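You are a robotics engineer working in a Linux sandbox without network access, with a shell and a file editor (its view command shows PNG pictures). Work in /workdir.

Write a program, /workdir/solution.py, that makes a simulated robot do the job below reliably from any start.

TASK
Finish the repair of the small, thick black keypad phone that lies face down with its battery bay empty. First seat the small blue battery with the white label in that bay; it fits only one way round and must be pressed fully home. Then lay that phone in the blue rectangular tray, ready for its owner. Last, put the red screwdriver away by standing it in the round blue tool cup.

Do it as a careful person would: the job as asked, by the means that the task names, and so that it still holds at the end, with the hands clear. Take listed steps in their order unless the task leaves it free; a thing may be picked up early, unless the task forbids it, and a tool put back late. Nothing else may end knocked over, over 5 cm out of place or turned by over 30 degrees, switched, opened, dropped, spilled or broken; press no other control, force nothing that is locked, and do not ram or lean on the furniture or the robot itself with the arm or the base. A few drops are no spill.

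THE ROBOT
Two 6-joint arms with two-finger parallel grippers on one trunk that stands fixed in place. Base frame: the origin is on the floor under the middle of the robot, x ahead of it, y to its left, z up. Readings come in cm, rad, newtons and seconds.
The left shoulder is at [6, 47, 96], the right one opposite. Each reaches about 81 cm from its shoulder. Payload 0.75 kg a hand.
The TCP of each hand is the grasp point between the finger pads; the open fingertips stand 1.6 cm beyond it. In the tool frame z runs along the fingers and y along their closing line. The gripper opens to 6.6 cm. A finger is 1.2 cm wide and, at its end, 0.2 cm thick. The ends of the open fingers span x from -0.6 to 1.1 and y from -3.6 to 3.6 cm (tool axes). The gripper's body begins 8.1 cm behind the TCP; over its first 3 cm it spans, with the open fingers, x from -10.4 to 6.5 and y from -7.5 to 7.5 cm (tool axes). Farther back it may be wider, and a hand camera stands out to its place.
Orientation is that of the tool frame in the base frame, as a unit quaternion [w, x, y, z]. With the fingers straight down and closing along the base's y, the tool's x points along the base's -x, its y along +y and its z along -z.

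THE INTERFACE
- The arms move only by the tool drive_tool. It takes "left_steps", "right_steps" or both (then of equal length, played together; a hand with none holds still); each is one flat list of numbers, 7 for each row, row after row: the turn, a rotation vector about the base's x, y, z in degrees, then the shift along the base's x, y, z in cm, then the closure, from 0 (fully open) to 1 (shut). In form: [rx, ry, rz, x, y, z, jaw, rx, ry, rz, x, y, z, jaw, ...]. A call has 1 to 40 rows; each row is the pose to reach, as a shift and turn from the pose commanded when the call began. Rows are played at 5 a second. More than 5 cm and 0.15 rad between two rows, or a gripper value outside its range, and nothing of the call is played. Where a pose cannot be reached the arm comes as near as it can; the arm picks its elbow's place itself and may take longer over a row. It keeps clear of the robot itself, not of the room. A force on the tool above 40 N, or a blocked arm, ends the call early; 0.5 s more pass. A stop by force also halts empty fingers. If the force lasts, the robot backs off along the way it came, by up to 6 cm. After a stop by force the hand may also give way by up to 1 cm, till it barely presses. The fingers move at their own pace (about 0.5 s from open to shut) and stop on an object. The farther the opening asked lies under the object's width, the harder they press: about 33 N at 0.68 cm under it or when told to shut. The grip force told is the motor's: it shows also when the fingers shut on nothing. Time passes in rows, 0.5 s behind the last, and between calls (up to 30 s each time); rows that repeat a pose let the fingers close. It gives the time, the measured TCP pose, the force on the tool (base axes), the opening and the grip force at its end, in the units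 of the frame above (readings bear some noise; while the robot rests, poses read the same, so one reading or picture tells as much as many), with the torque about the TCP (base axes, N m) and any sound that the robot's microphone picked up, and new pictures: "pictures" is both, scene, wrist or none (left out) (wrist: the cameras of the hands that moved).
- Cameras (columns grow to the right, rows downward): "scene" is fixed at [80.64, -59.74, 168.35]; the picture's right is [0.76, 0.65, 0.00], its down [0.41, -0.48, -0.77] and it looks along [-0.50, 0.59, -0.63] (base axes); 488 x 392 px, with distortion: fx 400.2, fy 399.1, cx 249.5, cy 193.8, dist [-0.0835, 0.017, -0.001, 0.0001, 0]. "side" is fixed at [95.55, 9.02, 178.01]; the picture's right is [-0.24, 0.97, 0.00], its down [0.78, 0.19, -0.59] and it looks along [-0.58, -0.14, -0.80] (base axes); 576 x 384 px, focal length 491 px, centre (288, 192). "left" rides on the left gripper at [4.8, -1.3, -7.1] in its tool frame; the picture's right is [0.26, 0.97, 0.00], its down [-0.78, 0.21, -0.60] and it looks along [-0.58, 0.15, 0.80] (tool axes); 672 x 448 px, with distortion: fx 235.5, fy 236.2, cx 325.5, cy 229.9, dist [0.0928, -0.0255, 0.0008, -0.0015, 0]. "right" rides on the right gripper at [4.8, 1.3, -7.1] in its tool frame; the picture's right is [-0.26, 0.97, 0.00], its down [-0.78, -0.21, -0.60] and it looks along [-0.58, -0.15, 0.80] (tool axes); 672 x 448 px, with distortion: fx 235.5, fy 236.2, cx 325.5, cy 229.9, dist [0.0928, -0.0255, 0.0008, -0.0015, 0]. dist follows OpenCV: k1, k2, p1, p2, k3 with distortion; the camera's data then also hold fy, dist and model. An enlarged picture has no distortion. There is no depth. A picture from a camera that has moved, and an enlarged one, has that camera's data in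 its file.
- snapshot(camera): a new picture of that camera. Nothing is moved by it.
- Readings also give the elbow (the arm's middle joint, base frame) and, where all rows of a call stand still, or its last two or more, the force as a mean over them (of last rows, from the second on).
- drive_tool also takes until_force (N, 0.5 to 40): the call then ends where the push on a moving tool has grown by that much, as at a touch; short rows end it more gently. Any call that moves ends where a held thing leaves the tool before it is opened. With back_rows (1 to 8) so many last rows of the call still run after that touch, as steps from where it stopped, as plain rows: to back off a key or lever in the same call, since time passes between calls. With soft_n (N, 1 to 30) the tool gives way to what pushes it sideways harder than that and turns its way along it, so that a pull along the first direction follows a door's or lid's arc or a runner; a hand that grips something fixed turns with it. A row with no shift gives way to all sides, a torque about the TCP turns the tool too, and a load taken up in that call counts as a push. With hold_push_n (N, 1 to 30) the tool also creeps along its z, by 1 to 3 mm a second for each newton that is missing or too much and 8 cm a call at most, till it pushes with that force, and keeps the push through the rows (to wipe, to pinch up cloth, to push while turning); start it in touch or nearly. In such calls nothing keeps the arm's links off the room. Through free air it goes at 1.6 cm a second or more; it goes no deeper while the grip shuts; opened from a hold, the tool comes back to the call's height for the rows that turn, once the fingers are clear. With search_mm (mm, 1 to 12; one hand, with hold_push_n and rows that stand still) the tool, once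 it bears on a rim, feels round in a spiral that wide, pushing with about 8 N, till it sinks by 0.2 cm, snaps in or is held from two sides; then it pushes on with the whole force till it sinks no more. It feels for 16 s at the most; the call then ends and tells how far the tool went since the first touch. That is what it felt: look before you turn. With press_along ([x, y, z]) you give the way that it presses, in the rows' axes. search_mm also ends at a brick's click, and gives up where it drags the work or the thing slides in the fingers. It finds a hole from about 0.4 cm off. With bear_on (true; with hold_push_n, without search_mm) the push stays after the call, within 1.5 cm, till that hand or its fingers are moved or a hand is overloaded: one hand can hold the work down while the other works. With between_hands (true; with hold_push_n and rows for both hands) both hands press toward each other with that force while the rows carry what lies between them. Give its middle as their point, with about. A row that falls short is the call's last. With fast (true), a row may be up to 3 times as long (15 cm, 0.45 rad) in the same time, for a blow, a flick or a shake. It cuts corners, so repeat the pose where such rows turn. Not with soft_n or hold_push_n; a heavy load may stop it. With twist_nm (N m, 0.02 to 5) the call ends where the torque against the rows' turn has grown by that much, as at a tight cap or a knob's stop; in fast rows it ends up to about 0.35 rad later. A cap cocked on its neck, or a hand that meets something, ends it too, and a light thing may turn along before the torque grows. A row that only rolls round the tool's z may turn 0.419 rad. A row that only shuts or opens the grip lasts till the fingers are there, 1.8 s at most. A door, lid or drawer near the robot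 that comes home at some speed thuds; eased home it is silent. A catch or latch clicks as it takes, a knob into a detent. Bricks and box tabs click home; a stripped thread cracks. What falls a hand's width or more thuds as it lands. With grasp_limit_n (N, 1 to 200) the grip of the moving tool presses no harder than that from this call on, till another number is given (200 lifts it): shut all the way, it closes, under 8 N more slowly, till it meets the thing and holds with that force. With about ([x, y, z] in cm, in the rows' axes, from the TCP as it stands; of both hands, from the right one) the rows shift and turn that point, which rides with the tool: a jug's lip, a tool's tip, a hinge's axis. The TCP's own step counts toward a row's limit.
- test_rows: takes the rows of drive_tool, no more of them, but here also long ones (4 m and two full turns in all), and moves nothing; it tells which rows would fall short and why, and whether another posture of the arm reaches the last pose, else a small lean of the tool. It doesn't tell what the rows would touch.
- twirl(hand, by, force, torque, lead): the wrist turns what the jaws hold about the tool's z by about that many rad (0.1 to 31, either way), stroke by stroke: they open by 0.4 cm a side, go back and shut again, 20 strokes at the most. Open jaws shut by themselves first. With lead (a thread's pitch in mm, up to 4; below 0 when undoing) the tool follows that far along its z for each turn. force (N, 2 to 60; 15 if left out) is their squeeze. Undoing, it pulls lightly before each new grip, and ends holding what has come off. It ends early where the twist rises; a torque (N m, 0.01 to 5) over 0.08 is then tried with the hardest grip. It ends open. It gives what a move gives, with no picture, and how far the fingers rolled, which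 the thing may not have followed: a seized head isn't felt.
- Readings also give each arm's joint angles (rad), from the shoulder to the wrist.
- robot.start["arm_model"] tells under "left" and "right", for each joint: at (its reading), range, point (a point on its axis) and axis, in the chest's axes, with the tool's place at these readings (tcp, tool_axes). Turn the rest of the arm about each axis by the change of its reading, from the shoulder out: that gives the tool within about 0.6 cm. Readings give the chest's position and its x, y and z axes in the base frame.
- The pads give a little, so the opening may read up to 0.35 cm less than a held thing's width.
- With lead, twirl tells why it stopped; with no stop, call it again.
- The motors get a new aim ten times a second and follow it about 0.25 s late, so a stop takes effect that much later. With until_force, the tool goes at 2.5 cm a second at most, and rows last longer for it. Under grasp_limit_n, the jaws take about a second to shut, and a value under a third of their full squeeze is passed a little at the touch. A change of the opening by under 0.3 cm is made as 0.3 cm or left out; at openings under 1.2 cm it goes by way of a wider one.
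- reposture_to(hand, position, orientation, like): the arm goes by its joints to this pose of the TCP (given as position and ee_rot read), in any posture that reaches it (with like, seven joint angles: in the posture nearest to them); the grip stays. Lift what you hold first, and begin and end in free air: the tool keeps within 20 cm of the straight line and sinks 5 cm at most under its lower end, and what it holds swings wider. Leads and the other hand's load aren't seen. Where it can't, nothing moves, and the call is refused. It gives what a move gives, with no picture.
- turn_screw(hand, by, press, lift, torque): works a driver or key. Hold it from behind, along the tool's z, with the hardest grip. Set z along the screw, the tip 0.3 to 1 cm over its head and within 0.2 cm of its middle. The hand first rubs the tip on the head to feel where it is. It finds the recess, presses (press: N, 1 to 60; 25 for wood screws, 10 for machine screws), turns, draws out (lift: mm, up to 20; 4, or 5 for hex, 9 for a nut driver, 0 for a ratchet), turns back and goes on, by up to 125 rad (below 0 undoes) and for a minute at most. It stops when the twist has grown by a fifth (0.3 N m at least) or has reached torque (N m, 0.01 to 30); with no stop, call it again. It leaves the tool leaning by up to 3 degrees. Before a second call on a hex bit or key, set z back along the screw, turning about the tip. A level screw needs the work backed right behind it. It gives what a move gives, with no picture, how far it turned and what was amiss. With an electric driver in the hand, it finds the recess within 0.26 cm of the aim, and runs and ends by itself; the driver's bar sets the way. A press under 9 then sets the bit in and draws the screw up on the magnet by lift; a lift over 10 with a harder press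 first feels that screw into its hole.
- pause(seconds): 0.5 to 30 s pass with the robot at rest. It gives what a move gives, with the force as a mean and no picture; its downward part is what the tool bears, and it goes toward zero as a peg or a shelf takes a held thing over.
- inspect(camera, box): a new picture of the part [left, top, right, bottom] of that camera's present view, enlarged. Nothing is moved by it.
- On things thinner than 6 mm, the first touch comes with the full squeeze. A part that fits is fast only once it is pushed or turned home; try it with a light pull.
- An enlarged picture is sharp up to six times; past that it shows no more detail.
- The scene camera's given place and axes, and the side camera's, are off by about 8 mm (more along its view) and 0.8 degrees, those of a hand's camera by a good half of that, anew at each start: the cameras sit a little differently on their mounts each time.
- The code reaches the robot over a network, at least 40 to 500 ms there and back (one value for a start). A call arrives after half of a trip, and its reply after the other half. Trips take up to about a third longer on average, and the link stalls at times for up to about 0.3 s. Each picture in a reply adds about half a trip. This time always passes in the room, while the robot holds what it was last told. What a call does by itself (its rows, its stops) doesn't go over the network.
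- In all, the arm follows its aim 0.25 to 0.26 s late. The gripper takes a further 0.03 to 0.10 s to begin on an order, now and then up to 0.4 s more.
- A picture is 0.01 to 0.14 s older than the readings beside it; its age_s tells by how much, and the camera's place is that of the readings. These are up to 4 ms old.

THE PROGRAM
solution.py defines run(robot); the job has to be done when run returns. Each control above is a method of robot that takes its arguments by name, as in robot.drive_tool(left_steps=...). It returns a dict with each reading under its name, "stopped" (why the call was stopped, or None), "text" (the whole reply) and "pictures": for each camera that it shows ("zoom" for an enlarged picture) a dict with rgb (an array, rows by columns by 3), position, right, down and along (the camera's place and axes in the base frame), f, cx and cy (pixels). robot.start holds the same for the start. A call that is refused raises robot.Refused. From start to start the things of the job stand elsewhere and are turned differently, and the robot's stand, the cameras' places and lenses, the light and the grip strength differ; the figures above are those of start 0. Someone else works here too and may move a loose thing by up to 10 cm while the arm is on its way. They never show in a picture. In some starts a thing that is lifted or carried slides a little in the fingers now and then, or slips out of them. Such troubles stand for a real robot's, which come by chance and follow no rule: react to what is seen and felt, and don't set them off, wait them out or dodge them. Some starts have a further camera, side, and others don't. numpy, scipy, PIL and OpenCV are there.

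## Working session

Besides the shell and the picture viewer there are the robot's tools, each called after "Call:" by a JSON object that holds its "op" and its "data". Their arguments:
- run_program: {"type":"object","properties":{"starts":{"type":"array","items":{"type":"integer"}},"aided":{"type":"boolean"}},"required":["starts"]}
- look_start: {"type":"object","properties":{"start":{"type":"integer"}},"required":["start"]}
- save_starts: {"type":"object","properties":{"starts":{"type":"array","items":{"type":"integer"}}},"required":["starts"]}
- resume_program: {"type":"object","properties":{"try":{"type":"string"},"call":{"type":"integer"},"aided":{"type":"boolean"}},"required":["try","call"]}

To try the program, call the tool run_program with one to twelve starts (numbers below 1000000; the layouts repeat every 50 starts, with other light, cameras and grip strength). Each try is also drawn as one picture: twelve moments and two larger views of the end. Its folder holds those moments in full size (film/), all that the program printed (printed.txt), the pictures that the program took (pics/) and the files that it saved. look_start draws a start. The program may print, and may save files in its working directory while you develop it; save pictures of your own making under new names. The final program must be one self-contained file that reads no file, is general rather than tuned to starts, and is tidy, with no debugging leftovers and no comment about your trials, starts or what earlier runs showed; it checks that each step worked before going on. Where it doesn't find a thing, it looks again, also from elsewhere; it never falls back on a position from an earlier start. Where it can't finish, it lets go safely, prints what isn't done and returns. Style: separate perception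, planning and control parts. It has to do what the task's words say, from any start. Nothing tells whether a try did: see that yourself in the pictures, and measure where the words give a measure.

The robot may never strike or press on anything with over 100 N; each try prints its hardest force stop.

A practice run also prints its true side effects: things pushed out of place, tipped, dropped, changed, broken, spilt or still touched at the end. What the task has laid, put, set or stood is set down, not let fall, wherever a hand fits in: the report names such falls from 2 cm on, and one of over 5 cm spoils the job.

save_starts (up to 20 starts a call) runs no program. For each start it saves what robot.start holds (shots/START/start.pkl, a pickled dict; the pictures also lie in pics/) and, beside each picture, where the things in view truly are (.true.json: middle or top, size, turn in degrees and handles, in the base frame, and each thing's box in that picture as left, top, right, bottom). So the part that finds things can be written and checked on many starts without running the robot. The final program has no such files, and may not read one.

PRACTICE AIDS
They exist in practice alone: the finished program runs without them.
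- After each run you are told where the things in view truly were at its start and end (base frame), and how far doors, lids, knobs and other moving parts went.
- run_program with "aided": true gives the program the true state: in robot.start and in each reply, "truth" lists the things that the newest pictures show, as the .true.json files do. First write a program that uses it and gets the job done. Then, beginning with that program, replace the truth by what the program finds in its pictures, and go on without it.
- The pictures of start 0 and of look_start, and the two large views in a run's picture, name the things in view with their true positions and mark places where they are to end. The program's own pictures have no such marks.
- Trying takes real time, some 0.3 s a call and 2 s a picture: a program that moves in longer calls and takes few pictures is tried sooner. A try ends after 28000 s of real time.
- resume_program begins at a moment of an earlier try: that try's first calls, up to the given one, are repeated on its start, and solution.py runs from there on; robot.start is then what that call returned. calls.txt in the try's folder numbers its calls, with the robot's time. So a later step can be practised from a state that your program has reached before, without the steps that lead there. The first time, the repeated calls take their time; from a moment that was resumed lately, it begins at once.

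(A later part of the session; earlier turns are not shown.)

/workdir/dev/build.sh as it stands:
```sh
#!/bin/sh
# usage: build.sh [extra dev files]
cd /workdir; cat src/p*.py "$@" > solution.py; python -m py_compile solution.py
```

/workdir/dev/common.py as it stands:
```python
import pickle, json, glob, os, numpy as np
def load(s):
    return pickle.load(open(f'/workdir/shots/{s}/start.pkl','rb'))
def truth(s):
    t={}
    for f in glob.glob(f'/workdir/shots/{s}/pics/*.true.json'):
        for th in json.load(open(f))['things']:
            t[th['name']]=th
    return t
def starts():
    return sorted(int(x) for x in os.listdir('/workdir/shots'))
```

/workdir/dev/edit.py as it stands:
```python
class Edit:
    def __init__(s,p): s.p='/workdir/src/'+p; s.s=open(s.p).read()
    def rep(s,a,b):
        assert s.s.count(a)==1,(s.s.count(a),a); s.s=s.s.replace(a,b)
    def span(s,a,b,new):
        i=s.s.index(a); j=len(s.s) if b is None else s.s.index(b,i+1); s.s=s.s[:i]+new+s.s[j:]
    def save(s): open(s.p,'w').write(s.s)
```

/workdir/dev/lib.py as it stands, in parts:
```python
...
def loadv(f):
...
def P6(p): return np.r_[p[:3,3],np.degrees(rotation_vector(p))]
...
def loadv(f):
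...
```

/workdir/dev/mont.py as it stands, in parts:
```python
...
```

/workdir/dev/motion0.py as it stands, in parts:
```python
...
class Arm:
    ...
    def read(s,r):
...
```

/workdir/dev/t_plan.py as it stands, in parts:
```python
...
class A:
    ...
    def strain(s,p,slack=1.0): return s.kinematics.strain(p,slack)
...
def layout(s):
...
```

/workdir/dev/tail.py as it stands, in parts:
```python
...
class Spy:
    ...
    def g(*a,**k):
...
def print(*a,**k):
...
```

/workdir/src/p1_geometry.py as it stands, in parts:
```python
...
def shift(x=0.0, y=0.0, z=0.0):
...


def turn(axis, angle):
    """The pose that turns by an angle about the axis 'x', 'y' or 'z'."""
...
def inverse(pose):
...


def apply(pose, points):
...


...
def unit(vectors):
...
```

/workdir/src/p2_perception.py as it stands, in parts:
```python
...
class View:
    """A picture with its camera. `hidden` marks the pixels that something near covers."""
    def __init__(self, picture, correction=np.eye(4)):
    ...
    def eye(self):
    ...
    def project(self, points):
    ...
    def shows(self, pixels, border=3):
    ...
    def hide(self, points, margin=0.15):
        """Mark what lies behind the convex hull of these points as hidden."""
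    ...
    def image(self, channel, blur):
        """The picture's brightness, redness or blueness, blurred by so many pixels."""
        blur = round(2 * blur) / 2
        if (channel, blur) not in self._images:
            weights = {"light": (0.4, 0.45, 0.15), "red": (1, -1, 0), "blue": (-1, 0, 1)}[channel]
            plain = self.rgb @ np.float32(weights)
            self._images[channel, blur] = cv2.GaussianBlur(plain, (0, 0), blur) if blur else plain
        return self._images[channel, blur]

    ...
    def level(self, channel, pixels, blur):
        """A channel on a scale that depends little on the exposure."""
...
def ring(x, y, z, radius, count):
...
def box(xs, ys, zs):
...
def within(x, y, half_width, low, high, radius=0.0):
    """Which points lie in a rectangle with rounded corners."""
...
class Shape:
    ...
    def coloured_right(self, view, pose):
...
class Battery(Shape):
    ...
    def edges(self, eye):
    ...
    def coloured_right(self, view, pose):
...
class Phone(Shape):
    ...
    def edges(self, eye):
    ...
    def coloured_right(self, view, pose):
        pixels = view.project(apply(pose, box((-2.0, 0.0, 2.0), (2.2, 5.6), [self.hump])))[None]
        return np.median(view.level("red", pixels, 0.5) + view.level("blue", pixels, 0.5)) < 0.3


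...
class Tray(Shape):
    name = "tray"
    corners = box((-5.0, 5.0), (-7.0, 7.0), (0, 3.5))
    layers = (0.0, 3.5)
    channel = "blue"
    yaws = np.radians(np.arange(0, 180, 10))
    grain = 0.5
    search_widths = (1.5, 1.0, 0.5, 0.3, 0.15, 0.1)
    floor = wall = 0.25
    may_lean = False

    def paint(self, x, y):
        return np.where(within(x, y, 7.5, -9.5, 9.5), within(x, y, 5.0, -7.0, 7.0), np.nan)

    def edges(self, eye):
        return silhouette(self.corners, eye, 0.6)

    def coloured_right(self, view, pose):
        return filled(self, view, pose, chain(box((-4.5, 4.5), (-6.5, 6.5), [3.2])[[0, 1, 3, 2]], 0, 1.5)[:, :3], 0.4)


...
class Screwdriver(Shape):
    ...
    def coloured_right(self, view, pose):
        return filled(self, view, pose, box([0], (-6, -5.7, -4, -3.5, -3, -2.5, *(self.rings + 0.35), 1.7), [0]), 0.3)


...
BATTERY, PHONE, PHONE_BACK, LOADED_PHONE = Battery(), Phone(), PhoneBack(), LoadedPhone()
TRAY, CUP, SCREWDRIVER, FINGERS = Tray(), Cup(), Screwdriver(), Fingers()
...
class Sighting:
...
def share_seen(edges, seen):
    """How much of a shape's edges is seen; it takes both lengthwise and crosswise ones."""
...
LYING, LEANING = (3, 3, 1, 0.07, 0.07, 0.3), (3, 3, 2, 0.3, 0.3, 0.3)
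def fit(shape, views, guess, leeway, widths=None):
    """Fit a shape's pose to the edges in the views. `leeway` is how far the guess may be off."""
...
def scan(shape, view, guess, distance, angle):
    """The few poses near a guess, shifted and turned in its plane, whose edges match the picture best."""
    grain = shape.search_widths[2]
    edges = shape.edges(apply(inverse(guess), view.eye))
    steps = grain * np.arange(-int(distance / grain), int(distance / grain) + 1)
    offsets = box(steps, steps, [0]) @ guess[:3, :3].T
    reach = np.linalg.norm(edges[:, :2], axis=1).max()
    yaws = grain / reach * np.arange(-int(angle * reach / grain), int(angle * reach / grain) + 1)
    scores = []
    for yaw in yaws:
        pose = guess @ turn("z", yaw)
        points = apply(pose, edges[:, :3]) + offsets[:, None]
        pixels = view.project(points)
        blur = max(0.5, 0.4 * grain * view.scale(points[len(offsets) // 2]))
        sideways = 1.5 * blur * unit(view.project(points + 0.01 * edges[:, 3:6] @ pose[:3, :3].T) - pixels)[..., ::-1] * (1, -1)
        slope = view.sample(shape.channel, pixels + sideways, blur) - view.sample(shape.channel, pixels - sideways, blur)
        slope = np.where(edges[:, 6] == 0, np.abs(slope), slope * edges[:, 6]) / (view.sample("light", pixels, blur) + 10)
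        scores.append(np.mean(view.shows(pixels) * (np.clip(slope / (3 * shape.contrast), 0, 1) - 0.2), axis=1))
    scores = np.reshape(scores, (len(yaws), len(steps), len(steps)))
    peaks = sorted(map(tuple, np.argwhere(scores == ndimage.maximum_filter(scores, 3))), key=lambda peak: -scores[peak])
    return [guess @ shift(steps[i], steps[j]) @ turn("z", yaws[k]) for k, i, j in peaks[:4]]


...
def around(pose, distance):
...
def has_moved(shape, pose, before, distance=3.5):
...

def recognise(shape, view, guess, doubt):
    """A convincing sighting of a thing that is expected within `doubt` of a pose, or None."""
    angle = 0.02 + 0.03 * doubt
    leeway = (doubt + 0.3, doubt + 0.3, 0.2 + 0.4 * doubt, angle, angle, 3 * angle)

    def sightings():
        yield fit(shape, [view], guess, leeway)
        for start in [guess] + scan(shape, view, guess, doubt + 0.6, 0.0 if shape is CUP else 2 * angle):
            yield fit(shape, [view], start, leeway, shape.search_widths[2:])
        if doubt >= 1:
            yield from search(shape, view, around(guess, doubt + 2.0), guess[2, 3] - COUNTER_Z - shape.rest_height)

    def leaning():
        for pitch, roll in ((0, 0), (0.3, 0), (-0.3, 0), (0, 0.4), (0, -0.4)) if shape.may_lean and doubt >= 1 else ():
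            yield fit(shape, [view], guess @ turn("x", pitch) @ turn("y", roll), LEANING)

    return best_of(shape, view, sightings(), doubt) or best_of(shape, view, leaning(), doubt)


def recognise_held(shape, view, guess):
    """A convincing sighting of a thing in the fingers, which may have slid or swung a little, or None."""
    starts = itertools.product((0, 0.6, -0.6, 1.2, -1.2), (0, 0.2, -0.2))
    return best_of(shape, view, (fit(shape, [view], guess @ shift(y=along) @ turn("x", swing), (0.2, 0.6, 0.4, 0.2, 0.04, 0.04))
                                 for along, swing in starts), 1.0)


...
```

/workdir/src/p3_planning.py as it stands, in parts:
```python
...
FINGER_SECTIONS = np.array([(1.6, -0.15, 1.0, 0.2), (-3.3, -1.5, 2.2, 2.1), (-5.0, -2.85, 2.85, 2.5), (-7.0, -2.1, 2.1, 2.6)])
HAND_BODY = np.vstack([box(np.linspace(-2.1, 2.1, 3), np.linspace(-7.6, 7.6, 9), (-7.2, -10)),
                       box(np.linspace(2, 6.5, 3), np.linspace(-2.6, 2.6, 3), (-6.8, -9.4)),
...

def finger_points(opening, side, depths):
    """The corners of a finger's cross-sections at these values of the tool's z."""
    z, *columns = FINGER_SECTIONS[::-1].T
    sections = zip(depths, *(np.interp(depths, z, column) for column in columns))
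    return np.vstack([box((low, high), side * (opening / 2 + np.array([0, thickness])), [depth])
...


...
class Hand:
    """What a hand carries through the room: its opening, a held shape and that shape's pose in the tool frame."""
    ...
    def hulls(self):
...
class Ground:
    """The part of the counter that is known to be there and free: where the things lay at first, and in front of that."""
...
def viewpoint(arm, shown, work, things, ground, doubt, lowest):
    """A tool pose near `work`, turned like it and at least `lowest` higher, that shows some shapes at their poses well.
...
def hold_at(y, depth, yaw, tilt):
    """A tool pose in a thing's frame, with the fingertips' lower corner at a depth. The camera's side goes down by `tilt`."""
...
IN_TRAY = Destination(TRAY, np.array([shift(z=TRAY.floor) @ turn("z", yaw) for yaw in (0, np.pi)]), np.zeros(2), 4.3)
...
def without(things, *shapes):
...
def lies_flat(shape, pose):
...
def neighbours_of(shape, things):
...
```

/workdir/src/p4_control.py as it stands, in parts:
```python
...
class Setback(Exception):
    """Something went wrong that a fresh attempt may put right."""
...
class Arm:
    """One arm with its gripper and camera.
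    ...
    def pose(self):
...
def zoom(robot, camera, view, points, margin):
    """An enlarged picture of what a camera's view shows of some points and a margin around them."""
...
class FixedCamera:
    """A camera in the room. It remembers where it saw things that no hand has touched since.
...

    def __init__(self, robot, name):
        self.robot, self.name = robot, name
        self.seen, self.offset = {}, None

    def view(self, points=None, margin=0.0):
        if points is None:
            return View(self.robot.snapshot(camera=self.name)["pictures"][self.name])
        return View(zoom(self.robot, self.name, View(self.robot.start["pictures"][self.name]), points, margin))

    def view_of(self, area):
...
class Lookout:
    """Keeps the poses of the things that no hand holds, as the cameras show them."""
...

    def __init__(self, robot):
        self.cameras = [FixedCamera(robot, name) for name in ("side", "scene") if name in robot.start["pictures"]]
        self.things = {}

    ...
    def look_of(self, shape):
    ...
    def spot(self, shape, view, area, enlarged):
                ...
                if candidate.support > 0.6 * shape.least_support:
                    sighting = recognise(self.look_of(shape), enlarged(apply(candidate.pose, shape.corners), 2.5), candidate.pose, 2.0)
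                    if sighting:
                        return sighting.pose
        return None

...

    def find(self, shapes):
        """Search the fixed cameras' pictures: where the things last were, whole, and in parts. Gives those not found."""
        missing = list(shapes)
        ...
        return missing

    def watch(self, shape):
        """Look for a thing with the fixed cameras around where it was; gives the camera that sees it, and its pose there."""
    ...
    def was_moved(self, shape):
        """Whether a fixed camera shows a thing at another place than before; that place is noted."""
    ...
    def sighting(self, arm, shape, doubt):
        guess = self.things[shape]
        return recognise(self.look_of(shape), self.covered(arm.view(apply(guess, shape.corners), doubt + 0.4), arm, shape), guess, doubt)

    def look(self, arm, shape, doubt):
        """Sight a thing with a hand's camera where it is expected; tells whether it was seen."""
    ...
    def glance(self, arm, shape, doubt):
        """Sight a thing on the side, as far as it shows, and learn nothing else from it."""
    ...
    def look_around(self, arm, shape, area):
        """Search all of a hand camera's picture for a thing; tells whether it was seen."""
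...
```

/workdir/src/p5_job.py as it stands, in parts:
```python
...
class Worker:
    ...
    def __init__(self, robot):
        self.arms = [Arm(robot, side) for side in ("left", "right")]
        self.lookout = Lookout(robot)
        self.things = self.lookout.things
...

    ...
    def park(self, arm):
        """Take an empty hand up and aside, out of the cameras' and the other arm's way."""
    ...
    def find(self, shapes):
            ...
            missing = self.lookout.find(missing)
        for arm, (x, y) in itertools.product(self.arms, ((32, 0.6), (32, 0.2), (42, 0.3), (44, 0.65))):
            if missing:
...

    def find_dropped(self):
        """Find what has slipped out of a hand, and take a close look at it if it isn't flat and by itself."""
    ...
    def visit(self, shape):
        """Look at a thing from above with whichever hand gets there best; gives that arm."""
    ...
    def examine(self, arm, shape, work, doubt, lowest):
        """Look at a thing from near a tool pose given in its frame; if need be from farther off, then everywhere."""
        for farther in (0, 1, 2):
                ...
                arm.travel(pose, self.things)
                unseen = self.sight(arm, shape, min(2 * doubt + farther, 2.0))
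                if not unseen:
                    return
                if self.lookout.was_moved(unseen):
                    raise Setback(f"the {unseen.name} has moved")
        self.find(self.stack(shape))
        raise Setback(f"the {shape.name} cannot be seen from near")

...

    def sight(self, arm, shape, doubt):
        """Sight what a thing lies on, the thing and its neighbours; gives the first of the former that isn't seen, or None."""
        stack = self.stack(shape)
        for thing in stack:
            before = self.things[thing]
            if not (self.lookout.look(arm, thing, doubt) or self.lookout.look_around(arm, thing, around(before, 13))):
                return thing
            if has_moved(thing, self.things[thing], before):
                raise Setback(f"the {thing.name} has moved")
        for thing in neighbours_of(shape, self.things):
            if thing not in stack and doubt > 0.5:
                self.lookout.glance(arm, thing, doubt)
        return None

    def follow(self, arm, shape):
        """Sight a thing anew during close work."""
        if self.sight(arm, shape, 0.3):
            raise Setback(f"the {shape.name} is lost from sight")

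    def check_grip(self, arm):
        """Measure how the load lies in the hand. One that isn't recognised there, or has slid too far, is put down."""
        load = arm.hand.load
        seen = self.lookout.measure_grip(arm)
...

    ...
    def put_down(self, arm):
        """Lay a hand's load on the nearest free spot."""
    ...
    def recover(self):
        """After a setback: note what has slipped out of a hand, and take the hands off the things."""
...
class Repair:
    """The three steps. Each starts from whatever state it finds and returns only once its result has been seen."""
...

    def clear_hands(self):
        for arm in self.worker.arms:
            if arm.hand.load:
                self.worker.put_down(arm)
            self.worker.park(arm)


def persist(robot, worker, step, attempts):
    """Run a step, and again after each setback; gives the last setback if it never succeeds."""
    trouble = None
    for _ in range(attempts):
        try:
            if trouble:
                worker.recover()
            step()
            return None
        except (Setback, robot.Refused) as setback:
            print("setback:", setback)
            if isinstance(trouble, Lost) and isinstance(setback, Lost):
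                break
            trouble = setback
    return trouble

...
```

View /workdir/dev/m.png

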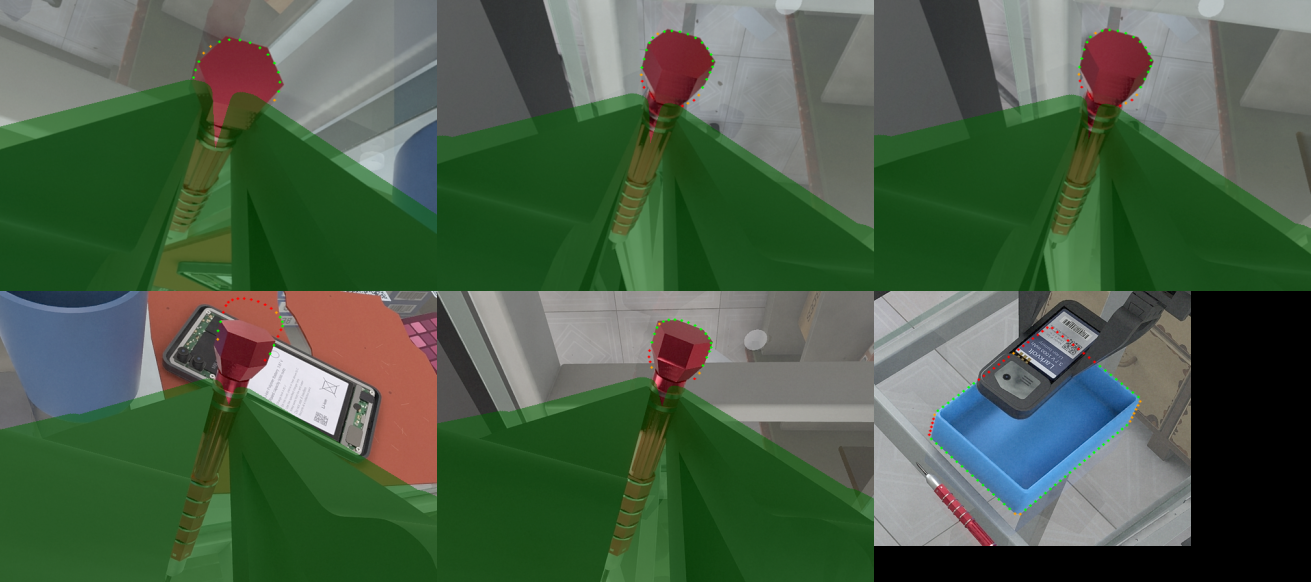

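```bash
cd /workdir/dev; cat > t2.py <<'E'
from lib import *
import random
fs=[f for f in sorted(glob.glob('/workdir/runs/01[567]*/v*_Tray.pkl'))]
random.seed(1); random.shuffle(fs); V=[loadv(f) for f in fs[:40]]
def rr(hx,hy,r,z): return np.vstack([ring(sx*(hx-r),sy*(hy-r),z,r,16) for sx in(-1,1) for sy in(-1,1)])
def ev(c):
    TRAY.corners=c; S=[fit(TRAY,[v],it[0][1],LYING,(0.3,0.15,0.1)) for v,it in V]
    S2=[fit(TRAY,[v],s.pose,LYING,(0.05,)) for (v,it),s in zip(V,S)]
    return np.percentile([s.support for s in S],(5,50)),np.percentile([s.support for s in S2],(5,50))
print(ev(TRAY.corners))
for r,ins,h,e in [(0.3,0,3.5,0),(0.5,0,3.5,0),(0.7,0,3.5,0),(0.5,0.15,3.5,0),(0.5,0.3,3.5,0),(0.5,0.15,3.5,0.1),(0.5,0.15,3.4,0),(0.5,0.15,3.6,0)]:
    print(r,ins,h,e,ev(np.vstack([rr(5+e-ins,7+e-ins,r,0),rr(5+e,7+e,r,h)])),flush=True)
E
cat > t3.py <<'E'
from lib import *
fs=[f for f in sorted(glob.glob('/workdir/runs/01[567]*/v*_held*.pkl'))]
def image(self, channel, blur):
    blur = round(2 * blur) / 2
    if (channel, blur) not in self._images:
        weights = {"light": (0.4, 0.45, 0.15), "red": (1, -1.7, 0.7), "blue": (-1, 0, 1)}[channel]
        plain = self.rgb @ np.float32(weights)
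        self._images[channel, blur] = cv2.GaussianBlur(plain, (0, 0), blur) if blur else plain
    return self._images[channel, blur]
View.image=image
for f in fs:
    v,it=loadv(f); sh,g=it[1]
    if sh is not SCREWDRIVER: continue
    v.hidden[:]=0
    S=[fit(sh,[v],g@shift(y=a)@turn('x',s),(0.2,0.6,0.4,0.2,0.04,0.04),sh.search_widths[2:]) for a,s in ((0,0),(0.7,0),(-0.7,0),(0,0.2),(0,-0.2))]
    print(f[14:-4],' '.join('%.2f'%s.support for s in S),'seen %.2f'%S[0].seen,sh.coloured_right(v,S[0].pose),P6(inverse(g)@S[0].pose))
E
(python t2.py > /tmp/a.txt 2>&1 & python t3.py > /tmp/b.txt 2>&1; wait); cat /tmp/a.txt; cat /tmp/b.txt | cut -c1-130 | awk 'NR%2==0'
```

```text
(array([0.73, 0.9 ]), array([0.74, 0.9 ]))
0.3 0 3.5 0 (array([0.75, 0.87]), array([0.74, 0.86]))
0.5 0 3.5 0 (array([0.79, 0.92]), array([0.79, 0.91]))
0.7 0 3.5 0 (array([0.68, 0.83]), array([0.68, 0.82]))
0.5 0.15 3.5 0 (array([0.77, 0.88]), array([0.76, 0.87]))
0.5 0.3 3.5 0 (array([0.64, 0.84]), array([0.64, 0.83]))
0.5 0.15 3.5 0.1 (array([0.76, 0.88]), array([0.74, 0.87]))
0.5 0.15 3.4 0 (array([0.77, 0.88]), array([0.77, 0.88]))
0.5 0.15 3.6 0 (array([0.76, 0.87]), array([0.74, 0.87]))
016_start1/v052_held 0.66 0.45 0.47 0.47 0.56 seen 0.85 True [ 0.09 -0.02  0.21 -0.19 -0.01 -0.35]
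016_start1/v056_held 0.77 0.67 0.51 0.56 0.69 seen 0.77 True [-0.03  0.01  0.19  1.87 -0.01 -0.28]
016_start1/v062_held 0.68 0.43 0.40 0.64 0.47 seen 0.77 True [ 0.03  0.15  0.18  6.65  0.05 -1.02]
016_start12/v038_held 0.60 0.52 0.41 0.46 0.60 seen 1.00 True [ 0.04  0.1   0.09  0.23 -0.2  -0.19]
016_start12/v042_held 0.66 0.65 0.48 0.49 0.63 seen 0.88 True [0.01 0.   0.13 1.78 0.   0.67]
016_start12/v045_held 0.75 0.68 0.46 0.54 0.69 seen 0.88 True [ 0.02 -0.01 -0.09  3.52  0.01  0.69]
016_start2/v041_held 0.76 0.56 0.59 0.44 0.76 seen 0.95 True [-0.07 -0.05 -0.05 -1.71 -0.05 -0.51]
016_start2/v052_held_FAIL 0.20 0.18 0.16 0.25 0.18 seen 0.92 False [-0.05  0.05  0.16 -5.48  0.01  0.42]
016_start2/v054_held 0.84 0.64 0.49 0.84 0.71 seen 0.89 True [-0.11  0.1  -0.06  3.76  0.01 -0.83]
016_start2/v057_held 0.65 0.57 0.51 0.67 0.64 seen 0.97 True [ 0.09  0.01 -0.05 -7.11  0.05  0.24]
016_start2/v064_held 0.61 0.55 0.50 0.59 0.58 seen 0.91 True [-0.05  0.1   0.07  2.71  0.02 -0.37]
016_start2/v068_held 0.73 0.67 0.51 0.67 0.48 seen 0.94 True [-0.01  0.11  0.    1.14 -0.03  0.16]
016_start3/v043_held 0.68 0.51 0.41 0.67 0.54 seen 1.00 True [ 0.19  0.07 -0.1   2.78 -0.07  0.96]
016_start5/v035_held 0.70 0.60 0.52 0.64 0.70 seen 0.87 True [ 0.13 -0.03  0.07  0.58 -0.02  0.31]
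016_start5/v038_held 0.75 0.70 0.47 0.75 0.59 seen 0.87 True [ 0.01  0.08  0.    8.31 -0.1   1.4 ]
017_start13/v076_held 0.59 0.41 0.51 0.38 0.64 seen 0.75 True [ 0.02  0.09 -0.03 -2.42  0.05  0.46]
017_start13/v080_held 0.44 0.54 0.63 0.49 0.51 seen 0.67 True [ 0.    0.01 -0.08  0.87 -0.01  0.08]
017_start14/v053_held_FAIL 0.19 0.09 0.20 0.13 0.07 seen 1.00 False [-0.06 -0.14  0.13 -3.03 -0.01  0.31]
017_start14/v055_held 0.30 0.25 0.19 0.12 0.09 seen 1.00 False [ 0.    0.1  -0.11 -1.16  0.19  0.87]
017_start14/v062_held 0.27 0.11 0.11 0.03 0.05 seen 1.00 False [ 0.   -0.1  -0.06 -1.58 -0.01 -0.87]
017_start14/v065_held_FAIL 0.26 0.23 0.13 0.11 0.08 seen 1.00 False [ 0.03  0.03 -0.05 -1.91  0.1  -0.23]
017_start14/v071_held 0.28 0.17 0.18 0.08 0.11 seen 1.00 False [-0.01 -0.17 -0.01 -2.13  0.05 -0.21]
017_start14/v074_held_FAIL 0.15 0.05 0.14 0.04 0.10 seen 1.00 False [-0.05 -0.    0.05  0.29  0.06 -0.15]
017_start14/v080_held 0.27 0.14 0.18 0.10 0.15 seen 1.00 False [-0.02 -0.04 -0.09 -2.43  0.08  0.22]
017_start14/v083_held_FAIL 0.22 0.15 0.21 0.20 0.14 seen 1.00 False [-0.13 -0.02  0.16  2.03  0.04  0.41]
017_start14/v089_held 0.25 0.12 0.18 0.12 0.06 seen 1.00 False [-0.04 -0.15  0.02 -1.6   0.07 -0.52]
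017_start14/v092_held_FAIL 0.15 0.08 0.15 0.08 0.11 seen 1.00 False [-0.04 -0.01  0.02  1.48  0.02 -0.14]
017_start14/v098_held 0.30 0.18 0.18 0.10 0.15 seen 1.00 False [-0.06 -0.15 -0.01 -1.62  0.    0.03]
017_start14/v101_held_FAIL 0.21 0.05 0.18 0.11 0.08 seen 1.00 False [-0.11 -0.09 -0.03 -1.54 -0.01  0.56]
017_start14/v107_held 0.31 0.14 0.23 0.18 0.08 seen 1.00 False [-0.02 -0.15 -0.03 -0.99  0.01  0.61]
017_start14/v111_held 0.27 0.06 0.19 0.04 0.07 seen 1.00 False [-0.09  0.03 -0.04  0.61 -0.01  0.82]
017_start15/v051_held 0.70 0.47 0.43 0.72 0.57 seen 1.00 True [-0.24  0.04 -0.08 -0.15 -0.01  0.3 ]
017_start15/v056_held 0.47 0.28 0.34 0.26 0.24 seen 1.00 True [ 0.02 -0.02  0.   -0.44  0.12 -1.07]
017_start15/v059_held_FAIL 0.22 0.24 0.21 0.16 0.17 seen 1.00 False [ 0.15 -0.    0.    1.58 -0.09 -0.29]
017_start15/v065_held 0.52 0.34 0.34 0.54 0.30 seen 1.00 True [-0.08 -0.   -0.02 -0.03  0.02 -0.23]
017_start15/v069_held 0.51 0.29 0.35 0.24 0.25 seen 1.00 True [-0.04 -0.04  0.19  1.92 -0.08 -0.05]
017_start4/v049_held 0.64 0.47 0.50 0.49 0.64 seen 0.90 True [-0.01 -0.04  0.02 -0.15  0.    0.23]
017_start4/v053_held 0.65 0.49 0.43 0.40 0.65 seen 0.99 True [ 0.   -0.   -0.   -0.54 -0.04 -0.36]
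017_start6/v051_held 0.62 0.58 0.49 0.48 0.47 seen 0.83 True [-0.04  0.04  0.25  1.78 -0.01  0.43]
017_start6/v055_held 0.64 0.55 0.64 0.57 0.51 seen 0.83 True [-0.01  0.01  0.15  0.49 -0.02  0.28]
017_start7/v065_held_FAIL 0.46 0.36 0.36 0.17 0.23 seen 1.00 True [-0.05  0.06 -0.04  1.1   0.    0.09]
017_start7/v067_held_FAIL 0.47 0.31 0.48 0.26 0.22 seen 1.00 True [-0.11 -0.01  0.05  1.36  0.01  0.3 ]
017_start7/v073_held_FAIL 0.52 0.28 0.40 0.22 0.29 seen 1.00 True [-0.05 -0.09  0.03 -0.37  0.01 -0.52]
017_start7/v079_held_FAIL 0.32 0.19 0.23 0.17 0.23 seen 1.00 True [ 0.01  0.2  -0.26 -0.8  -0.12 -1.25]
017_start7/v085_held_FAIL 0.45 0.35 0.34 0.41 0.29 seen 1.00 True [-0.11 -0.15  0.04 -0.76  0.06 -0.12]
017_start7/v091_held 0.52 0.38 0.39 0.37 0.33 seen 1.00 True [-0.07 -0.09  0.01 -0.66  0.   -0.22]
017_start7/v095_held 0.34 0.39 0.29 0.35 0.24 seen 1.00 True [-0.07 -0.05  0.02 -1.19 -0.07  0.57]
017_start9/v052_held 0.71 0.58 0.52 0.53 0.35 seen 0.83 True [-0.2  -0.04 -0.09 -0.1   0.    0.19]
```

```bash
cd /workdir/dev; cp -r ../src bak/src_017; cat > e1.py <<'E'
from edit import Edit
e=Edit('p2_perception.py')
e.rep('"red": (1, -1, 0)','"red": (1, -1.7, 0.7)')
e.rep('''        pixels = view.project(apply(pose, box((-2.0, 0.0, 2.0), (2.2, 5.6), [self.hump])))[None]
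        return np.median(view.level("red", pixels, 0.5) + view.level("blue", pixels, 0.5)) < 0.3''',
'''        pixels = view.project(apply(pose, box((-1.2, 0.0, 1.2), (2.2, 3.2, 5.0), [self.hump])))[None]
        return np.median(view.level("red", pixels, 0.5) + view.level("blue", pixels, 0.5)) < 0.35''')
e.rep('''    corners = box((-5.0, 5.0), (-7.0, 7.0), (0, 3.5))
    layers = (0.0, 3.5)''','''    corners = np.vstack([ring(*centre, 0.5, 12) for centre in box((-4.5, 4.5), (-6.5, 6.5), (0, 3.5))])
    rounding = 0.5
    layers = (0.0, 3.5)''')
e.rep('''    floor = wall = 0.25
    may_lean = False

    def paint(self, x, y):
        return np.where(within(x, y, 7.5, -9.5, 9.5), within(x, y, 5.0, -7.0, 7.0), np.nan)''','''    floor = wall = 0.25
    may_lean = False
    least_match, least_support = 0.4, 0.65

    def paint(self, x, y):
        return np.where(within(x, y, 7.5, -9.5, 9.5) & ~within(x, y, 3.0, -5.5, 5.5), within(x, y, 5.0, -7.0, 7.0), np.nan)''')
e.rep("box([0], (-6, -5.7, -4, -3.5, -3, -2.5, *(self.rings + 0.35), 1.7), [0]), 0.3)","box([0], (*np.arange(-6.2, -5.5, 0.15), -4, -3.5, -3, -2.5, *(self.rings + 0.35)), [0]), 0.3)")
e.rep('''    """The few poses near a guess, shifted and turned in its plane, whose edges match the picture best."""''',
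'''    """The few poses near a guess, shifted across the view and turned in their plane, whose edges match the picture best."""''')
e.rep("offsets = box(steps, steps, [0]) @ guess[:3, :3].T","offsets = box(steps, steps, [0]) @ view.pose[:3, :3].T")
e.rep("return [guess @ shift(steps[i], steps[j]) @ turn(\"z\", yaws[k]) for k, i, j in peaks[:4]]",
      "return [shift(*offsets[i * len(steps) + j]) @ guess @ turn(\"z\", yaws[k]) for k, i, j in peaks[:4]]")
e.rep('''def recognise(shape, view, guess, doubt):''','''def in_plain_view(shape, view, sighting):
    """Whether most of a thing is seen, and a flat one not edge on."""
    from_above = unit(apply(inverse(sighting.pose), view.eye))[2] > 0.35
    return sighting.seen > 0.5 and (from_above or shape in (CUP, SCREWDRIVER))


def recognise(shape, view, guess, doubt):''')
e.rep('''    starts = itertools.product((0, 0.6''','''    if shape is SCREWDRIVER and shape.coloured_right(view, guess):
        return Sighting(guess, 1.0, 1.0)
    starts = itertools.product((0, 0.6''')
e.save()

e=Edit('p3_planning.py')
e.span('HAND_BODY = np.vstack(','\n\ndef finger_points','''HAND_PARTS = [box(np.linspace(-2.1, 2.1, 3), np.linspace(-7.6, 7.6, 9), (-7.2, -10)),
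              box(np.linspace(2, 6.5, 3), np.linspace(-2.6, 2.6, 3), (-6.8, -9.4)),
              box(np.linspace(-11, -4, 4), np.linspace(-2.8, 2.8, 3), (-9.4, -14)),
              box((-4, 4), (-3.5, 3.5), (-13, -17, -21, -24))]
HAND_BODY = np.vstack(HAND_PARTS)
''')
e.save()

e=Edit('p4_control.py')
e.rep('''    def __init__(self, robot, name):
        self.robot, self.name = robot, name
        self.seen, self.offset = {}, None

    def view(self, points=None, margin=0.0):
        if points is None:
            return View(self.robot.snapshot(camera=self.name)["pictures"][self.name])
        return View(zoom(self.robot, self.name, View(self.robot.start["pictures"][self.name]), points, margin))
''','''    def __init__(self, robot, name, arms):
        self.robot, self.name, self.arms = robot, name, arms
        self.seen, self.offset = {}, None

    def view(self, points=None, margin=0.0):
        """A new picture with the hands marked as hidden, enlarged around some points if these are given."""
        if points is None:
            view = View(self.robot.snapshot(camera=self.name)["pictures"][self.name])
        else:
            view = View(zoom(self.robot, self.name, View(self.robot.start["pictures"][self.name]), points, margin))
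        for arm in self.arms:
            for hull in arm.hand.hulls() + HAND_PARTS:
                view.hide(apply(arm.pose, hull), 0.6)
        return view
''')
e.rep('''    def __init__(self, robot):
        self.cameras = [FixedCamera(robot, name) for''','''    def __init__(self, robot, arms):
        self.cameras = [FixedCamera(robot, name, arms) for''')
e.rep('''                    sighting = recognise(self.look_of(shape), enlarged(apply(candidate.pose, shape.corners), 2.5), candidate.pose, 2.0)
                    if sighting:''','''                    close = enlarged(apply(candidate.pose, shape.corners), 2.5)
                    sighting = recognise(self.look_of(shape), close, candidate.pose, 2.0)
                    if sighting and in_plain_view(shape, close, sighting):''')
e.rep('''        guess = self.things[shape]
        return recognise(''','''        """A hand camera's sighting of a thing, or None. The hand's lean makes the doubt grow with the distance."""
        guess = self.things[shape]
        doubt *= max(np.linalg.norm((arm.pose @ arm.eye().pose - guess)[:3, 3]) / 13, 1)
        return recognise(''')
e.save()

e=Edit('p5_job.py')
e.rep('Lookout(robot)','Lookout(robot, self.arms)')
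e.rep('''                unseen = self.sight(arm, shape, min(2 * doubt + farther, 2.0))
                if not unseen:
                    return
                if self.lookout.was_moved(unseen):
                    raise Setback(f"the {unseen.name} has moved")
        self.find(self.stack(shape))
''','''                if self.sight(arm, shape, min(2 * doubt + farther, 2.0)):
                    return
        self.start_afresh()
''')
e.rep('if need be from farther off, then everywhere."""','if need be from farther off."""')
e.span('    def sight(self, arm, shape, doubt):','    def check_grip','''    def sight(self, arm, shape, doubt):
        """Sight what a thing lies on, the thing and its neighbours; tells whether the first two were seen."""
        stack = self.stack(shape)
        for thing in stack:
            before = self.things[thing]
            if not self.lookout.look(arm, thing, doubt):
                self.watch(thing)
                if not self.lookout.look_around(arm, thing, around(before, 13)):
                    return False
            if has_moved(thing, self.things[thing], before):
                raise Setback(f"the {thing.name} has moved")
        for thing in neighbours_of(shape, self.things):
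            if thing not in stack and doubt > 0.5:
                self.lookout.glance(arm, thing, doubt)
        return True

    def follow(self, arm, shape):
        """Sight a thing anew during close work."""
        if not self.sight(arm, shape, 0.3):
            raise Setback(f"the {shape.name} is lost from sight")

''')
e.span('    def find(self, shapes):\n        """Find things anywhere','        for arm, (x, y) in','''    def clear_hands(self):
        for arm in self.arms:
            if arm.hand.load:
                self.put_down(arm)
            self.park(arm)

    def start_afresh(self):
        """Empty and park the hands, and have the fixed cameras look for every thing again."""
        self.clear_hands()
        for shape in list(self.things):
            if not self.lookout.watch(shape)[0]:
                self.unsure.setdefault(shape)
            elif self.lookout.was_moved(shape) and shape.may_lean:
                self.unsure.setdefault(shape)

    def find(self, shapes):
        """Find things anywhere: with the fixed cameras, again with the hands aside, then with the hands' cameras."""
        missing = self.lookout.find(shapes)
        if missing:
            self.clear_hands()
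            missing = self.lookout.find(missing)
''')
e.save()
E
grep -n "dropped" ../src/*.py
```

```text
../src/p5_job.py:13:        self.dropped = {}
../src/p5_job.py:59:    def find_dropped(self):
../src/p5_job.py:61:        for shape, arm in list(self.dropped.items()):
../src/p5_job.py:64:            del self.dropped[shape]
../src/p5_job.py:130:            self.dropped[load] = arm
../src/p5_job.py:166:            self.dropped[shape] = arm
../src/p5_job.py:210:        self.dropped[shape] = arm
../src/p5_job.py:213:        self.find_dropped()
../src/p5_job.py:251:                arm.hand.load, self.dropped[load] = None, arm
../src/p5_job.py:257:            if arm in self.dropped.values():
../src/p5_job.py:277:        worker.find_dropped()
../src/p5_job.py:364:        worker.find_dropped()
../src/p5_job.py:386:        beside_cup = SCREWDRIVER in worker.dropped and apart(self.things[SCREWDRIVER], self.things[CUP]) < 9
../src/p5_job.py:388:            worker.find_dropped()
../src/p5_job.py:412:        worker.dropped[SCREWDRIVER] = arm
```

```bash
cd /workdir/dev; python - <<'E'
s=open('e1.py').read()
a=s.index('    def start_afresh(self):'); b=s.index('    def find(self, shapes):',a)
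s=s[:a]+'''    def start_afresh(self, shapes):
        """Empty and park the hands, and give up what is believed about the places of these things."""
        self.clear_hands()
        self.astray.update(dict.fromkeys(shapes))

'''+s[b:]
s=s.replace("self.start_afresh()","self.start_afresh(self.stack(shape))")
s=s[:s.rindex('e.save()')]+'''e.span('    def find_dropped(self):','    def visit(self','@@    def find_astray(self):\\n        """Find what has gone astray, first with the hand that lost it. What isn't flat and by itself gets a close look."""\\n        astray = dict(self.astray)\\n        self.find([shape for shape, arm in astray.items()\\n                   if not (arm and self.lookout.look_around(arm, shape, around(self.things[shape], 13)))])\\n        self.astray.clear()\\n        for shape in astray:\\n            if shape.may_lean and (not lies_flat(shape, self.things[shape]) or neighbours_of(shape, self.things)):\\n                self.visit(shape)\\n\\n'[2:])
e.s=e.s.replace('find_dropped','find_astray').replace('.dropped','.astray')
e.span('    def clear_hands(self):\\n        for arm in self.worker.arms','\\ndef persist','')
e.rep("        self.clear_hands()\\n        camera, cup","        self.worker.clear_hands()\\n        camera, cup")
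e.span('def persist(',None,@@@def persist(robot, worker, step, shapes, attempts):
    """Run a step, and again after each setback; gives the last setback if it never succeeds.

    When a setback repeats itself, the step's things are looked for afresh.
    """
    setbacks = []
    while len(setbacks) < attempts:
        try:
            if setbacks:
                worker.recover()
            if len(setbacks) > 1 and str(setbacks[-1]) == str(setbacks[-2]):
                worker.start_afresh(shapes)
            step()
            return None
        except (Setback, robot.Refused) as setback:
            print("setback:", setback)
            setbacks.append(setback)
            if sum(isinstance(earlier, Lost) for earlier in setbacks) > 2:
                break
    return setbacks[-1]


def run(robot):
    repair = Repair(robot)
    steps = [("finding the things", repair.survey, ()),
             ("seating the battery", repair.seat_battery, (PHONE, BATTERY)),
             ("laying the phone in the tray", repair.lay_phone, (TRAY, LOADED_PHONE)),
             ("standing the screwdriver in the cup", repair.stand_screwdriver, (CUP, SCREWDRIVER))]
    for index, (name, step, shapes) in enumerate(steps):
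        trouble = persist(robot, repair.worker, step, shapes, 14)
        if trouble:
            print("Not done:", ", ".join(name for name, _, _ in steps[index:]) + ";", trouble)
            break
    else:
        print("Done: the battery is home, the phone lies in the tray and the screwdriver stands in the cup.")
    if persist(robot, repair.worker, repair.worker.clear_hands, (), 3):
        print("Not done: taking the hands clear.")
@@@)
e.save()
'''.replace('@@@',"'''").replace("'@@    def find_astray","'''@@    def find_astray").replace("\\n\\n'[2:]","\\n\\n'''[2:]")
open('e1.py','w').write(s)
E
python e1.py && ./build.sh dev/tail.py && sed -n 50,85p ../src/p5_job.py; cat t_coarse.py
```

```text
        self.clear_hands()
        self.astray.update(dict.fromkeys(shapes))

    def find(self, shapes):
        """Find things anywhere: with the fixed cameras, again with the hands aside, then with the hands' cameras."""
        missing = self.lookout.find(shapes)
        if missing:
            self.clear_hands()
            missing = self.lookout.find(missing)
        for arm, (x, y) in itertools.product(self.arms, ((32, 0.6), (32, 0.2), (42, 0.3), (44, 0.65))):
            if missing:
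                self.engage(arm)
                arm.travel(shift(x, y * arm.kinematics.shoulder[1], COUNTER_Z + 20) @ turn("y", np.pi - 0.2), self.things)
                missing = [shape for shape in missing if not self.lookout.look_around(arm, shape, self.lookout.area)]
        if missing:
            raise Lost("cannot find the " + " and the ".join(shape.name for shape in missing))

    def find_astray(self):
        """Find what has gone astray, first with the hand that lost it. What isn't flat and by itself gets a close look."""
        astray = dict(self.astray)
        self.find([shape for shape, arm in astray.items()
                   if not (arm and self.lookout.look_around(arm, shape, around(self.things[shape], 13)))])
        self.astray.clear()
        for shape in astray:
            if shape.may_lean and (not lies_flat(shape, self.things[shape]) or neighbours_of(shape, self.things)):
                self.visit(shape)

    def visit(self, shape):
        """Look at a thing from above with whichever hand gets there best; gives that arm."""
        pose = self.things[shape]
        top = shift(*pose[:2, 3], apply(pose, shape.corners)[:, 2].max() + 1.0) @ turn("z", yaw_of(pose))
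        arm, tool = self.reach(top, np.radians(np.arange(0, 360, 30)), without(self.things, shape))
        self.examine(arm, shape, inverse(pose) @ tool, 1.0, 1.5)
        return arm

    def reach(self, pose, yaws, things):
from lib import *
from common import *
from multiprocessing import Pool
def one(s):
    d=load(s); t=truth(s); out=[]
    for cam in ('scene','side'):
        v=View(d['pictures'][cam])
        for sh in (BATTERY,PHONE,TRAY,CUP,SCREWDRIVER):
            P=true_pose(t,sh); t0=time.time()
            r=search(sh,v,(22,72,-42,42)); res=[]
            for x in r:
                e=np.linalg.norm((x.pose-P)[:2,3]) if P is not None else -1
                a=(np.degrees(yaw_of(x.pose)-yaw_of(P))+180)%360-180 if P is not None else 0
                if sh is TRAY: a=(a+90)%180-90
                if sh is CUP: a=0
                res.append((e,a,x.match,x.support,x.pose[2,3]-90-sh.rest_height,np.degrees(tilt_of(x.pose))))
            out.append((s,cam,sh.name,res,time.time()-t0))
    return out
if __name__=='__main__':
    cv2.setNumThreads(1)
    with Pool(2) as p: O=sum(p.map(one,starts()[:int(sys.argv[1])]),[])
    pickle.dump(O,open('coarse.pkl','wb'))
    for n in NAMES:
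        o=[x for x in O if x[2]==n]
        good=lambda r:r[0]<3.5 and abs(r[1])<15
        top=[x[3][0] for x in o if x[3] and good(x[3][0])]; bad=[r for x in o for r in x[3] if r[0]>3.5]
        print(n,'top ok',len(top),'/',len(o),'time %.2f'%np.mean([x[4] for x in o]),'err',np.percentile([r[0] for r in top],[50,100]),'match',np.percentile([r[2] for r in top],[0,10,50]),'support',np.percentile([r[3] for r in top],[0,10,50]),'| false match',np.percentile([r[2] for r in bad]or[0],[50,100]),'support',np.percentile([r[3] for r in bad]or[0],[50,100]))
        print('    fails:',[(x[0],x[1][:2],np.round(x[3][0][:4],1).tolist() if x[3] else None) for x in o if not(x[3] and good(x[3][0]))][:14])
```

```bash
cd /workdir/dev; cat > t4.py <<'E'
from t_plan import *
class R:
    def __init__(s,d): s.start=d
d=load(0); arm=Arm(R(d),'left')
T=layout(13); g=Ground(T); T=without(T,PHONE,BATTERY)
for y in (-0.2,-3.0):
  for yaw in (np.pi/2,-np.pi/2):
    out=''
    for tilt in (-24,-12,0,12,18,24,30):
        hold=hold_at(y,0.3,yaw,np.radians(tilt)); arm.hand=Hand(5.2,LOADED_PHONE,inverse(hold))
        ws=[T[TRAY]@p@hold for p in IN_TRAY.poses]; w=min(ws,key=lambda w:arm.strain(w,5))
        r=viewpoint(arm,{TRAY:T[TRAY]},w,T,g,0.8,4.6)
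        eye=arm.eye(); e=TRAY.edges(apply(inverse(T[TRAY])@r,eye.eye))
        out+='| %d: %.2f (%.0f %.0f %.0f) '%(tilt,share_seen(e,eye.shows(eye.project(apply(inverse(r)@T[TRAY],e[:,:3])))),*(r-w)[:3,3])
    print(y,'%+.0f'%np.sign(hold[1,0]),out)
E
python t4.py; python t_coarse.py 16
```

```text
-0.2 -1 | -24: 0.48 (0 -4 5) | -12: 0.56 (2 -4 5) | 0: 0.52 (2 -6 5) | 12: 0.52 (2 -6 5) | 18: 0.48 (2 -7 5) | 24: 0.45 (2 -9 5) | 30: 0.24 (2 -2 5) 
-0.2 +1 | -24: 0.49 (0 4 5) | -12: 0.54 (-2 4 5) | 0: 0.54 (-2 4 5) | 12: 0.27 (-2 4 5) | 18: 0.23 (-2 4 5) | 24: 0.19 (-2 4 5) | 30: 0.22 (-2 2 5) 
-3.0 -1 | -24: 0.53 (0 2 5) | -12: 0.53 (0 0 5) | 0: 0.58 (0 0 5) | 12: 0.52 (0 0 5) | 18: 0.55 (0 -2 5) | 24: 0.43 (2 -2 5) | 30: 0.42 (2 -2 5) 
-3.0 +1 | -24: 0.52 (-2 2 5) | -12: 0.53 (-2 4 5) | 0: 0.53 (-2 4 5) | 12: 0.50 (-2 4 5) | 18: 0.25 (-2 4 5) | 24: 0.18 (0 -4 5) | 30: 0.16 (4 -4 5) 
battery top ok 32 / 32 time 0.45 err [1.02 2.34] match [0.78 0.8  0.83] support [0.77 0.91 0.92] | false match [0.69 0.7 ] support [0.42 0.59]
    fails: []
phone top ok 27 / 32 time 0.79 err [1.29 2.7 ] match [0.58 0.63 0.74] support [0.71 0.81 0.88] | false match [0.62 0.78] support [0.34 0.69]
    fails: [(1, 'sc', [27.3, 102.0, 0.6, 0.5]), (4, 'si', [45.0, 65.0, 0.7, 0.5]), (5, 'si', [32.2, 163.2, 0.7, 0.4]), (9, 'sc', [44.8, -36.3, 0.6, 0.5]), (10, 'si', [25.3, 131.9, 0.7, 0.4])]
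tray top ok 32 / 32 time 0.12 err [1.01 2.73] match [0.52 0.54 0.6 ] support [0.95 0.98 1.  ] | false match [0.43 0.44] support [0.48 0.5 ]
    fails: []
cup top ok 32 / 32 time 0.06 err [0.94 2.61] match [0.49 0.53 0.57] support [0.79 0.84 0.97] | false match [0.37 0.43] support [0.28 0.57]
    fails: []
screwdriver top ok 25 / 32 time 0.67 err [1.28 2.89] match [0.7  0.76 0.83] support [0.53 0.6  0.75] | false match [0.5  0.85] support [0.39 0.79]
    fails: [(0, 'sc', [3.2, 174.9, 0.8, 0.8]), (2, 'si', [4.7, -178.5, 0.8, 0.7]), (4, 'si', [16.9, -37.3, 0.5, 0.4]), (5, 'sc', [6.2, -179.2, 0.8, 0.8]), (7, 'si', [4.5, -176.6, 0.8, 0.6]), (9, 'sc', [3.9, -179.7, 0.8, 0.8]), (14, 'sc', [5.2, 178.3, 0.8, 0.7])]
```

```bash
cd /workdir/dev; (python t_views.py '017_start[4679]' 'Tray|Cup|held|Screw' 75 > /tmp/a.txt 2>&1 & python t_views.py '017_start1[345]' 'Tray|Cup|held|Screw' 85 > /tmp/b.txt 2>&1; wait); cat /tmp/a.txt /tmp/b.txt | cut -c1-150
```

```text
7_start4 v045_Cup_FAIL  old None new None None gerr 1.0 
7_start4 v048_Cup_FAIL  old None new None None gerr 1.0 
7_start4 v050_Cup  old 0.89 new 0.89 1.00 [0.26 2.93 0.  ] gerr 1.0 [ 0.24  2.28  0.64  1.59  0.95 10.64]
7_start6 v007_Screwd_FAIL  old None new None None gerr 0.9 
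7_start6 v011_Screwd_FAIL  old None new None None gerr 0.9 
7_start6 v038_Tray  old 0.91 new None None gerr 1.0 
7_start6 v039_Screwd_FAIL  old None new None None gerr 0.9 
7_start6 v042_Screwd_FAIL  old None new None None gerr 0.9 
7_start6 v050_Tray_FAIL  old None new None None gerr 1.0 
7_start6 v058_Cup_FAIL  old None new None None gerr 0.3 
7_start7 v053_Tray_FAIL  old None new None None gerr 2.5 
7_start9 v005_Screwd_FAIL far old None new None None gerr 0.4 
7_start9 v006_Screwd_FAIL far old None new None None gerr 4.0 
7_start9 v053_Cup_FAIL  old None new None None gerr 0.6 
7_start9 v055_Cup_FAIL  old None new None None gerr 0.6 
7_start9 v057_Cup_FAIL  old None new None None gerr 0.6 
7_start9 v060_Cup_FAIL  old None new None None gerr 0.6 
7_start9 v062_Cup_FAIL  old None new None None gerr 0.6 
7_start9 v064_Cup_FAIL  old None new None None gerr 0.6 
7_start9 v067_Cup_FAIL  old None new None None gerr 0.7 
7_start9 v069_Cup_FAIL  old None new None None gerr 0.7 
7_start9 v071_Cup_FAIL  old None new None None gerr 0.7 
7_start9 v074_Cup_FAIL  old None new None None gerr 0.6 
('Tray', 'far') 16 ok 16 sup pct [0.79 0.87 0.87] t 0.10
('Cup', 'far') 39 ok 39 sup pct [0.94 0.96 0.99] t 0.04
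('Screwdriver', 'far') 6 ok 4 sup pct [0.76 0.77 0.79] t 0.34
('Phone', 'held') 8 ok 8 sup pct [0.82 0.84 0.94] t 0.15
('Battery', 'held') 16 ok 16 sup pct [0.9  0.94 1.  ] t 0.04
('LoadedPhone', 'held') 12 ok 12 sup pct [0.82 0.84 0.93] t 0.16
('Tray', 'near') 23 ok 20 sup pct [0.79 0.85 1.  ] t 0.09
('Screwdriver', 'near') 20 ok 14 sup pct [0.75 0.75 0.83] t 0.23
('Cup', 'near') 18 ok 5 sup pct [0.89 0.9  0.95] t 0.14
('Screwdriver', 'held') 15 ok 15 sup pct [1. 1. 1.] t 0.00
_start13 v036_Tray_FAIL  old None new None None gerr 0.5 
_start13 v037_Tray_FAIL far old None new None None gerr 1.4 
_start13 v038_Tray_FAIL  old None new None None gerr 0.5 
_start13 v039_Tray_FAIL  old None new None None gerr 0.5 
_start13 v049_Screwd_FAIL  old None new None None gerr 1.0 
_start13 v060_Screwd_FAIL  old None new None None gerr 1.0 
_start13 v063_Screwd_FAIL  old None new None None gerr 1.0 
_start13 v072_Tray_FAIL  old None new None None gerr 0.4 
_start13 v075_Cup  old 0.96 new 0.96 0.83 [-1.06 -2.57  0.  ] gerr 0.4 [-0.64 -2.76 -0.32 -0.73 -1.99 -1.8 ]
_start13 v081_Cup  old 0.94 new None None gerr 2.4 
_start14 v005_Screwd_FAIL far old None new None None gerr 3.4 
_start14 v042_Tray_FAIL  old None new None None gerr 0.8 
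_start15 v040_Tray_FAIL  old None new None None gerr 0.7 
_start15 v041_Tray far old 0.62 new None None gerr 1.5 
_start15 v072_Cup_FAIL  old None new None None gerr 1.1 
('Tray', 'far') 18 ok 16 sup pct [0.68 0.81 0.86] t 0.15
('Cup', 'far') 26 ok 26 sup pct [0.76 0.77 0.97] t 0.08
('Screwdriver', 'far') 5 ok 3 sup pct [0.71 0.73 0.81] t 0.32
('Phone', 'held') 4 ok 4 sup pct [0.85 0.87 0.95] t 0.10
('Battery', 'held') 14 ok 14 sup pct [0.9  0.91 0.97] t 0.05
('LoadedPhone', 'held') 14 ok 14 sup pct [0.88 0.88 0.92] t 0.09
('Tray', 'near') 17 ok 11 sup pct [0.9  0.92 1.  ] t 0.09
('Screwdriver', 'near') 24 ok 21 sup pct [0.74 0.76 0.82] t 0.20
('Screwdriver', 'held') 31 ok 31 sup pct [1. 1. 1.] t 0.00
('Cup', 'near') 12 ok 10 sup pct [0.84 0.86 0.89] t 0.11
```

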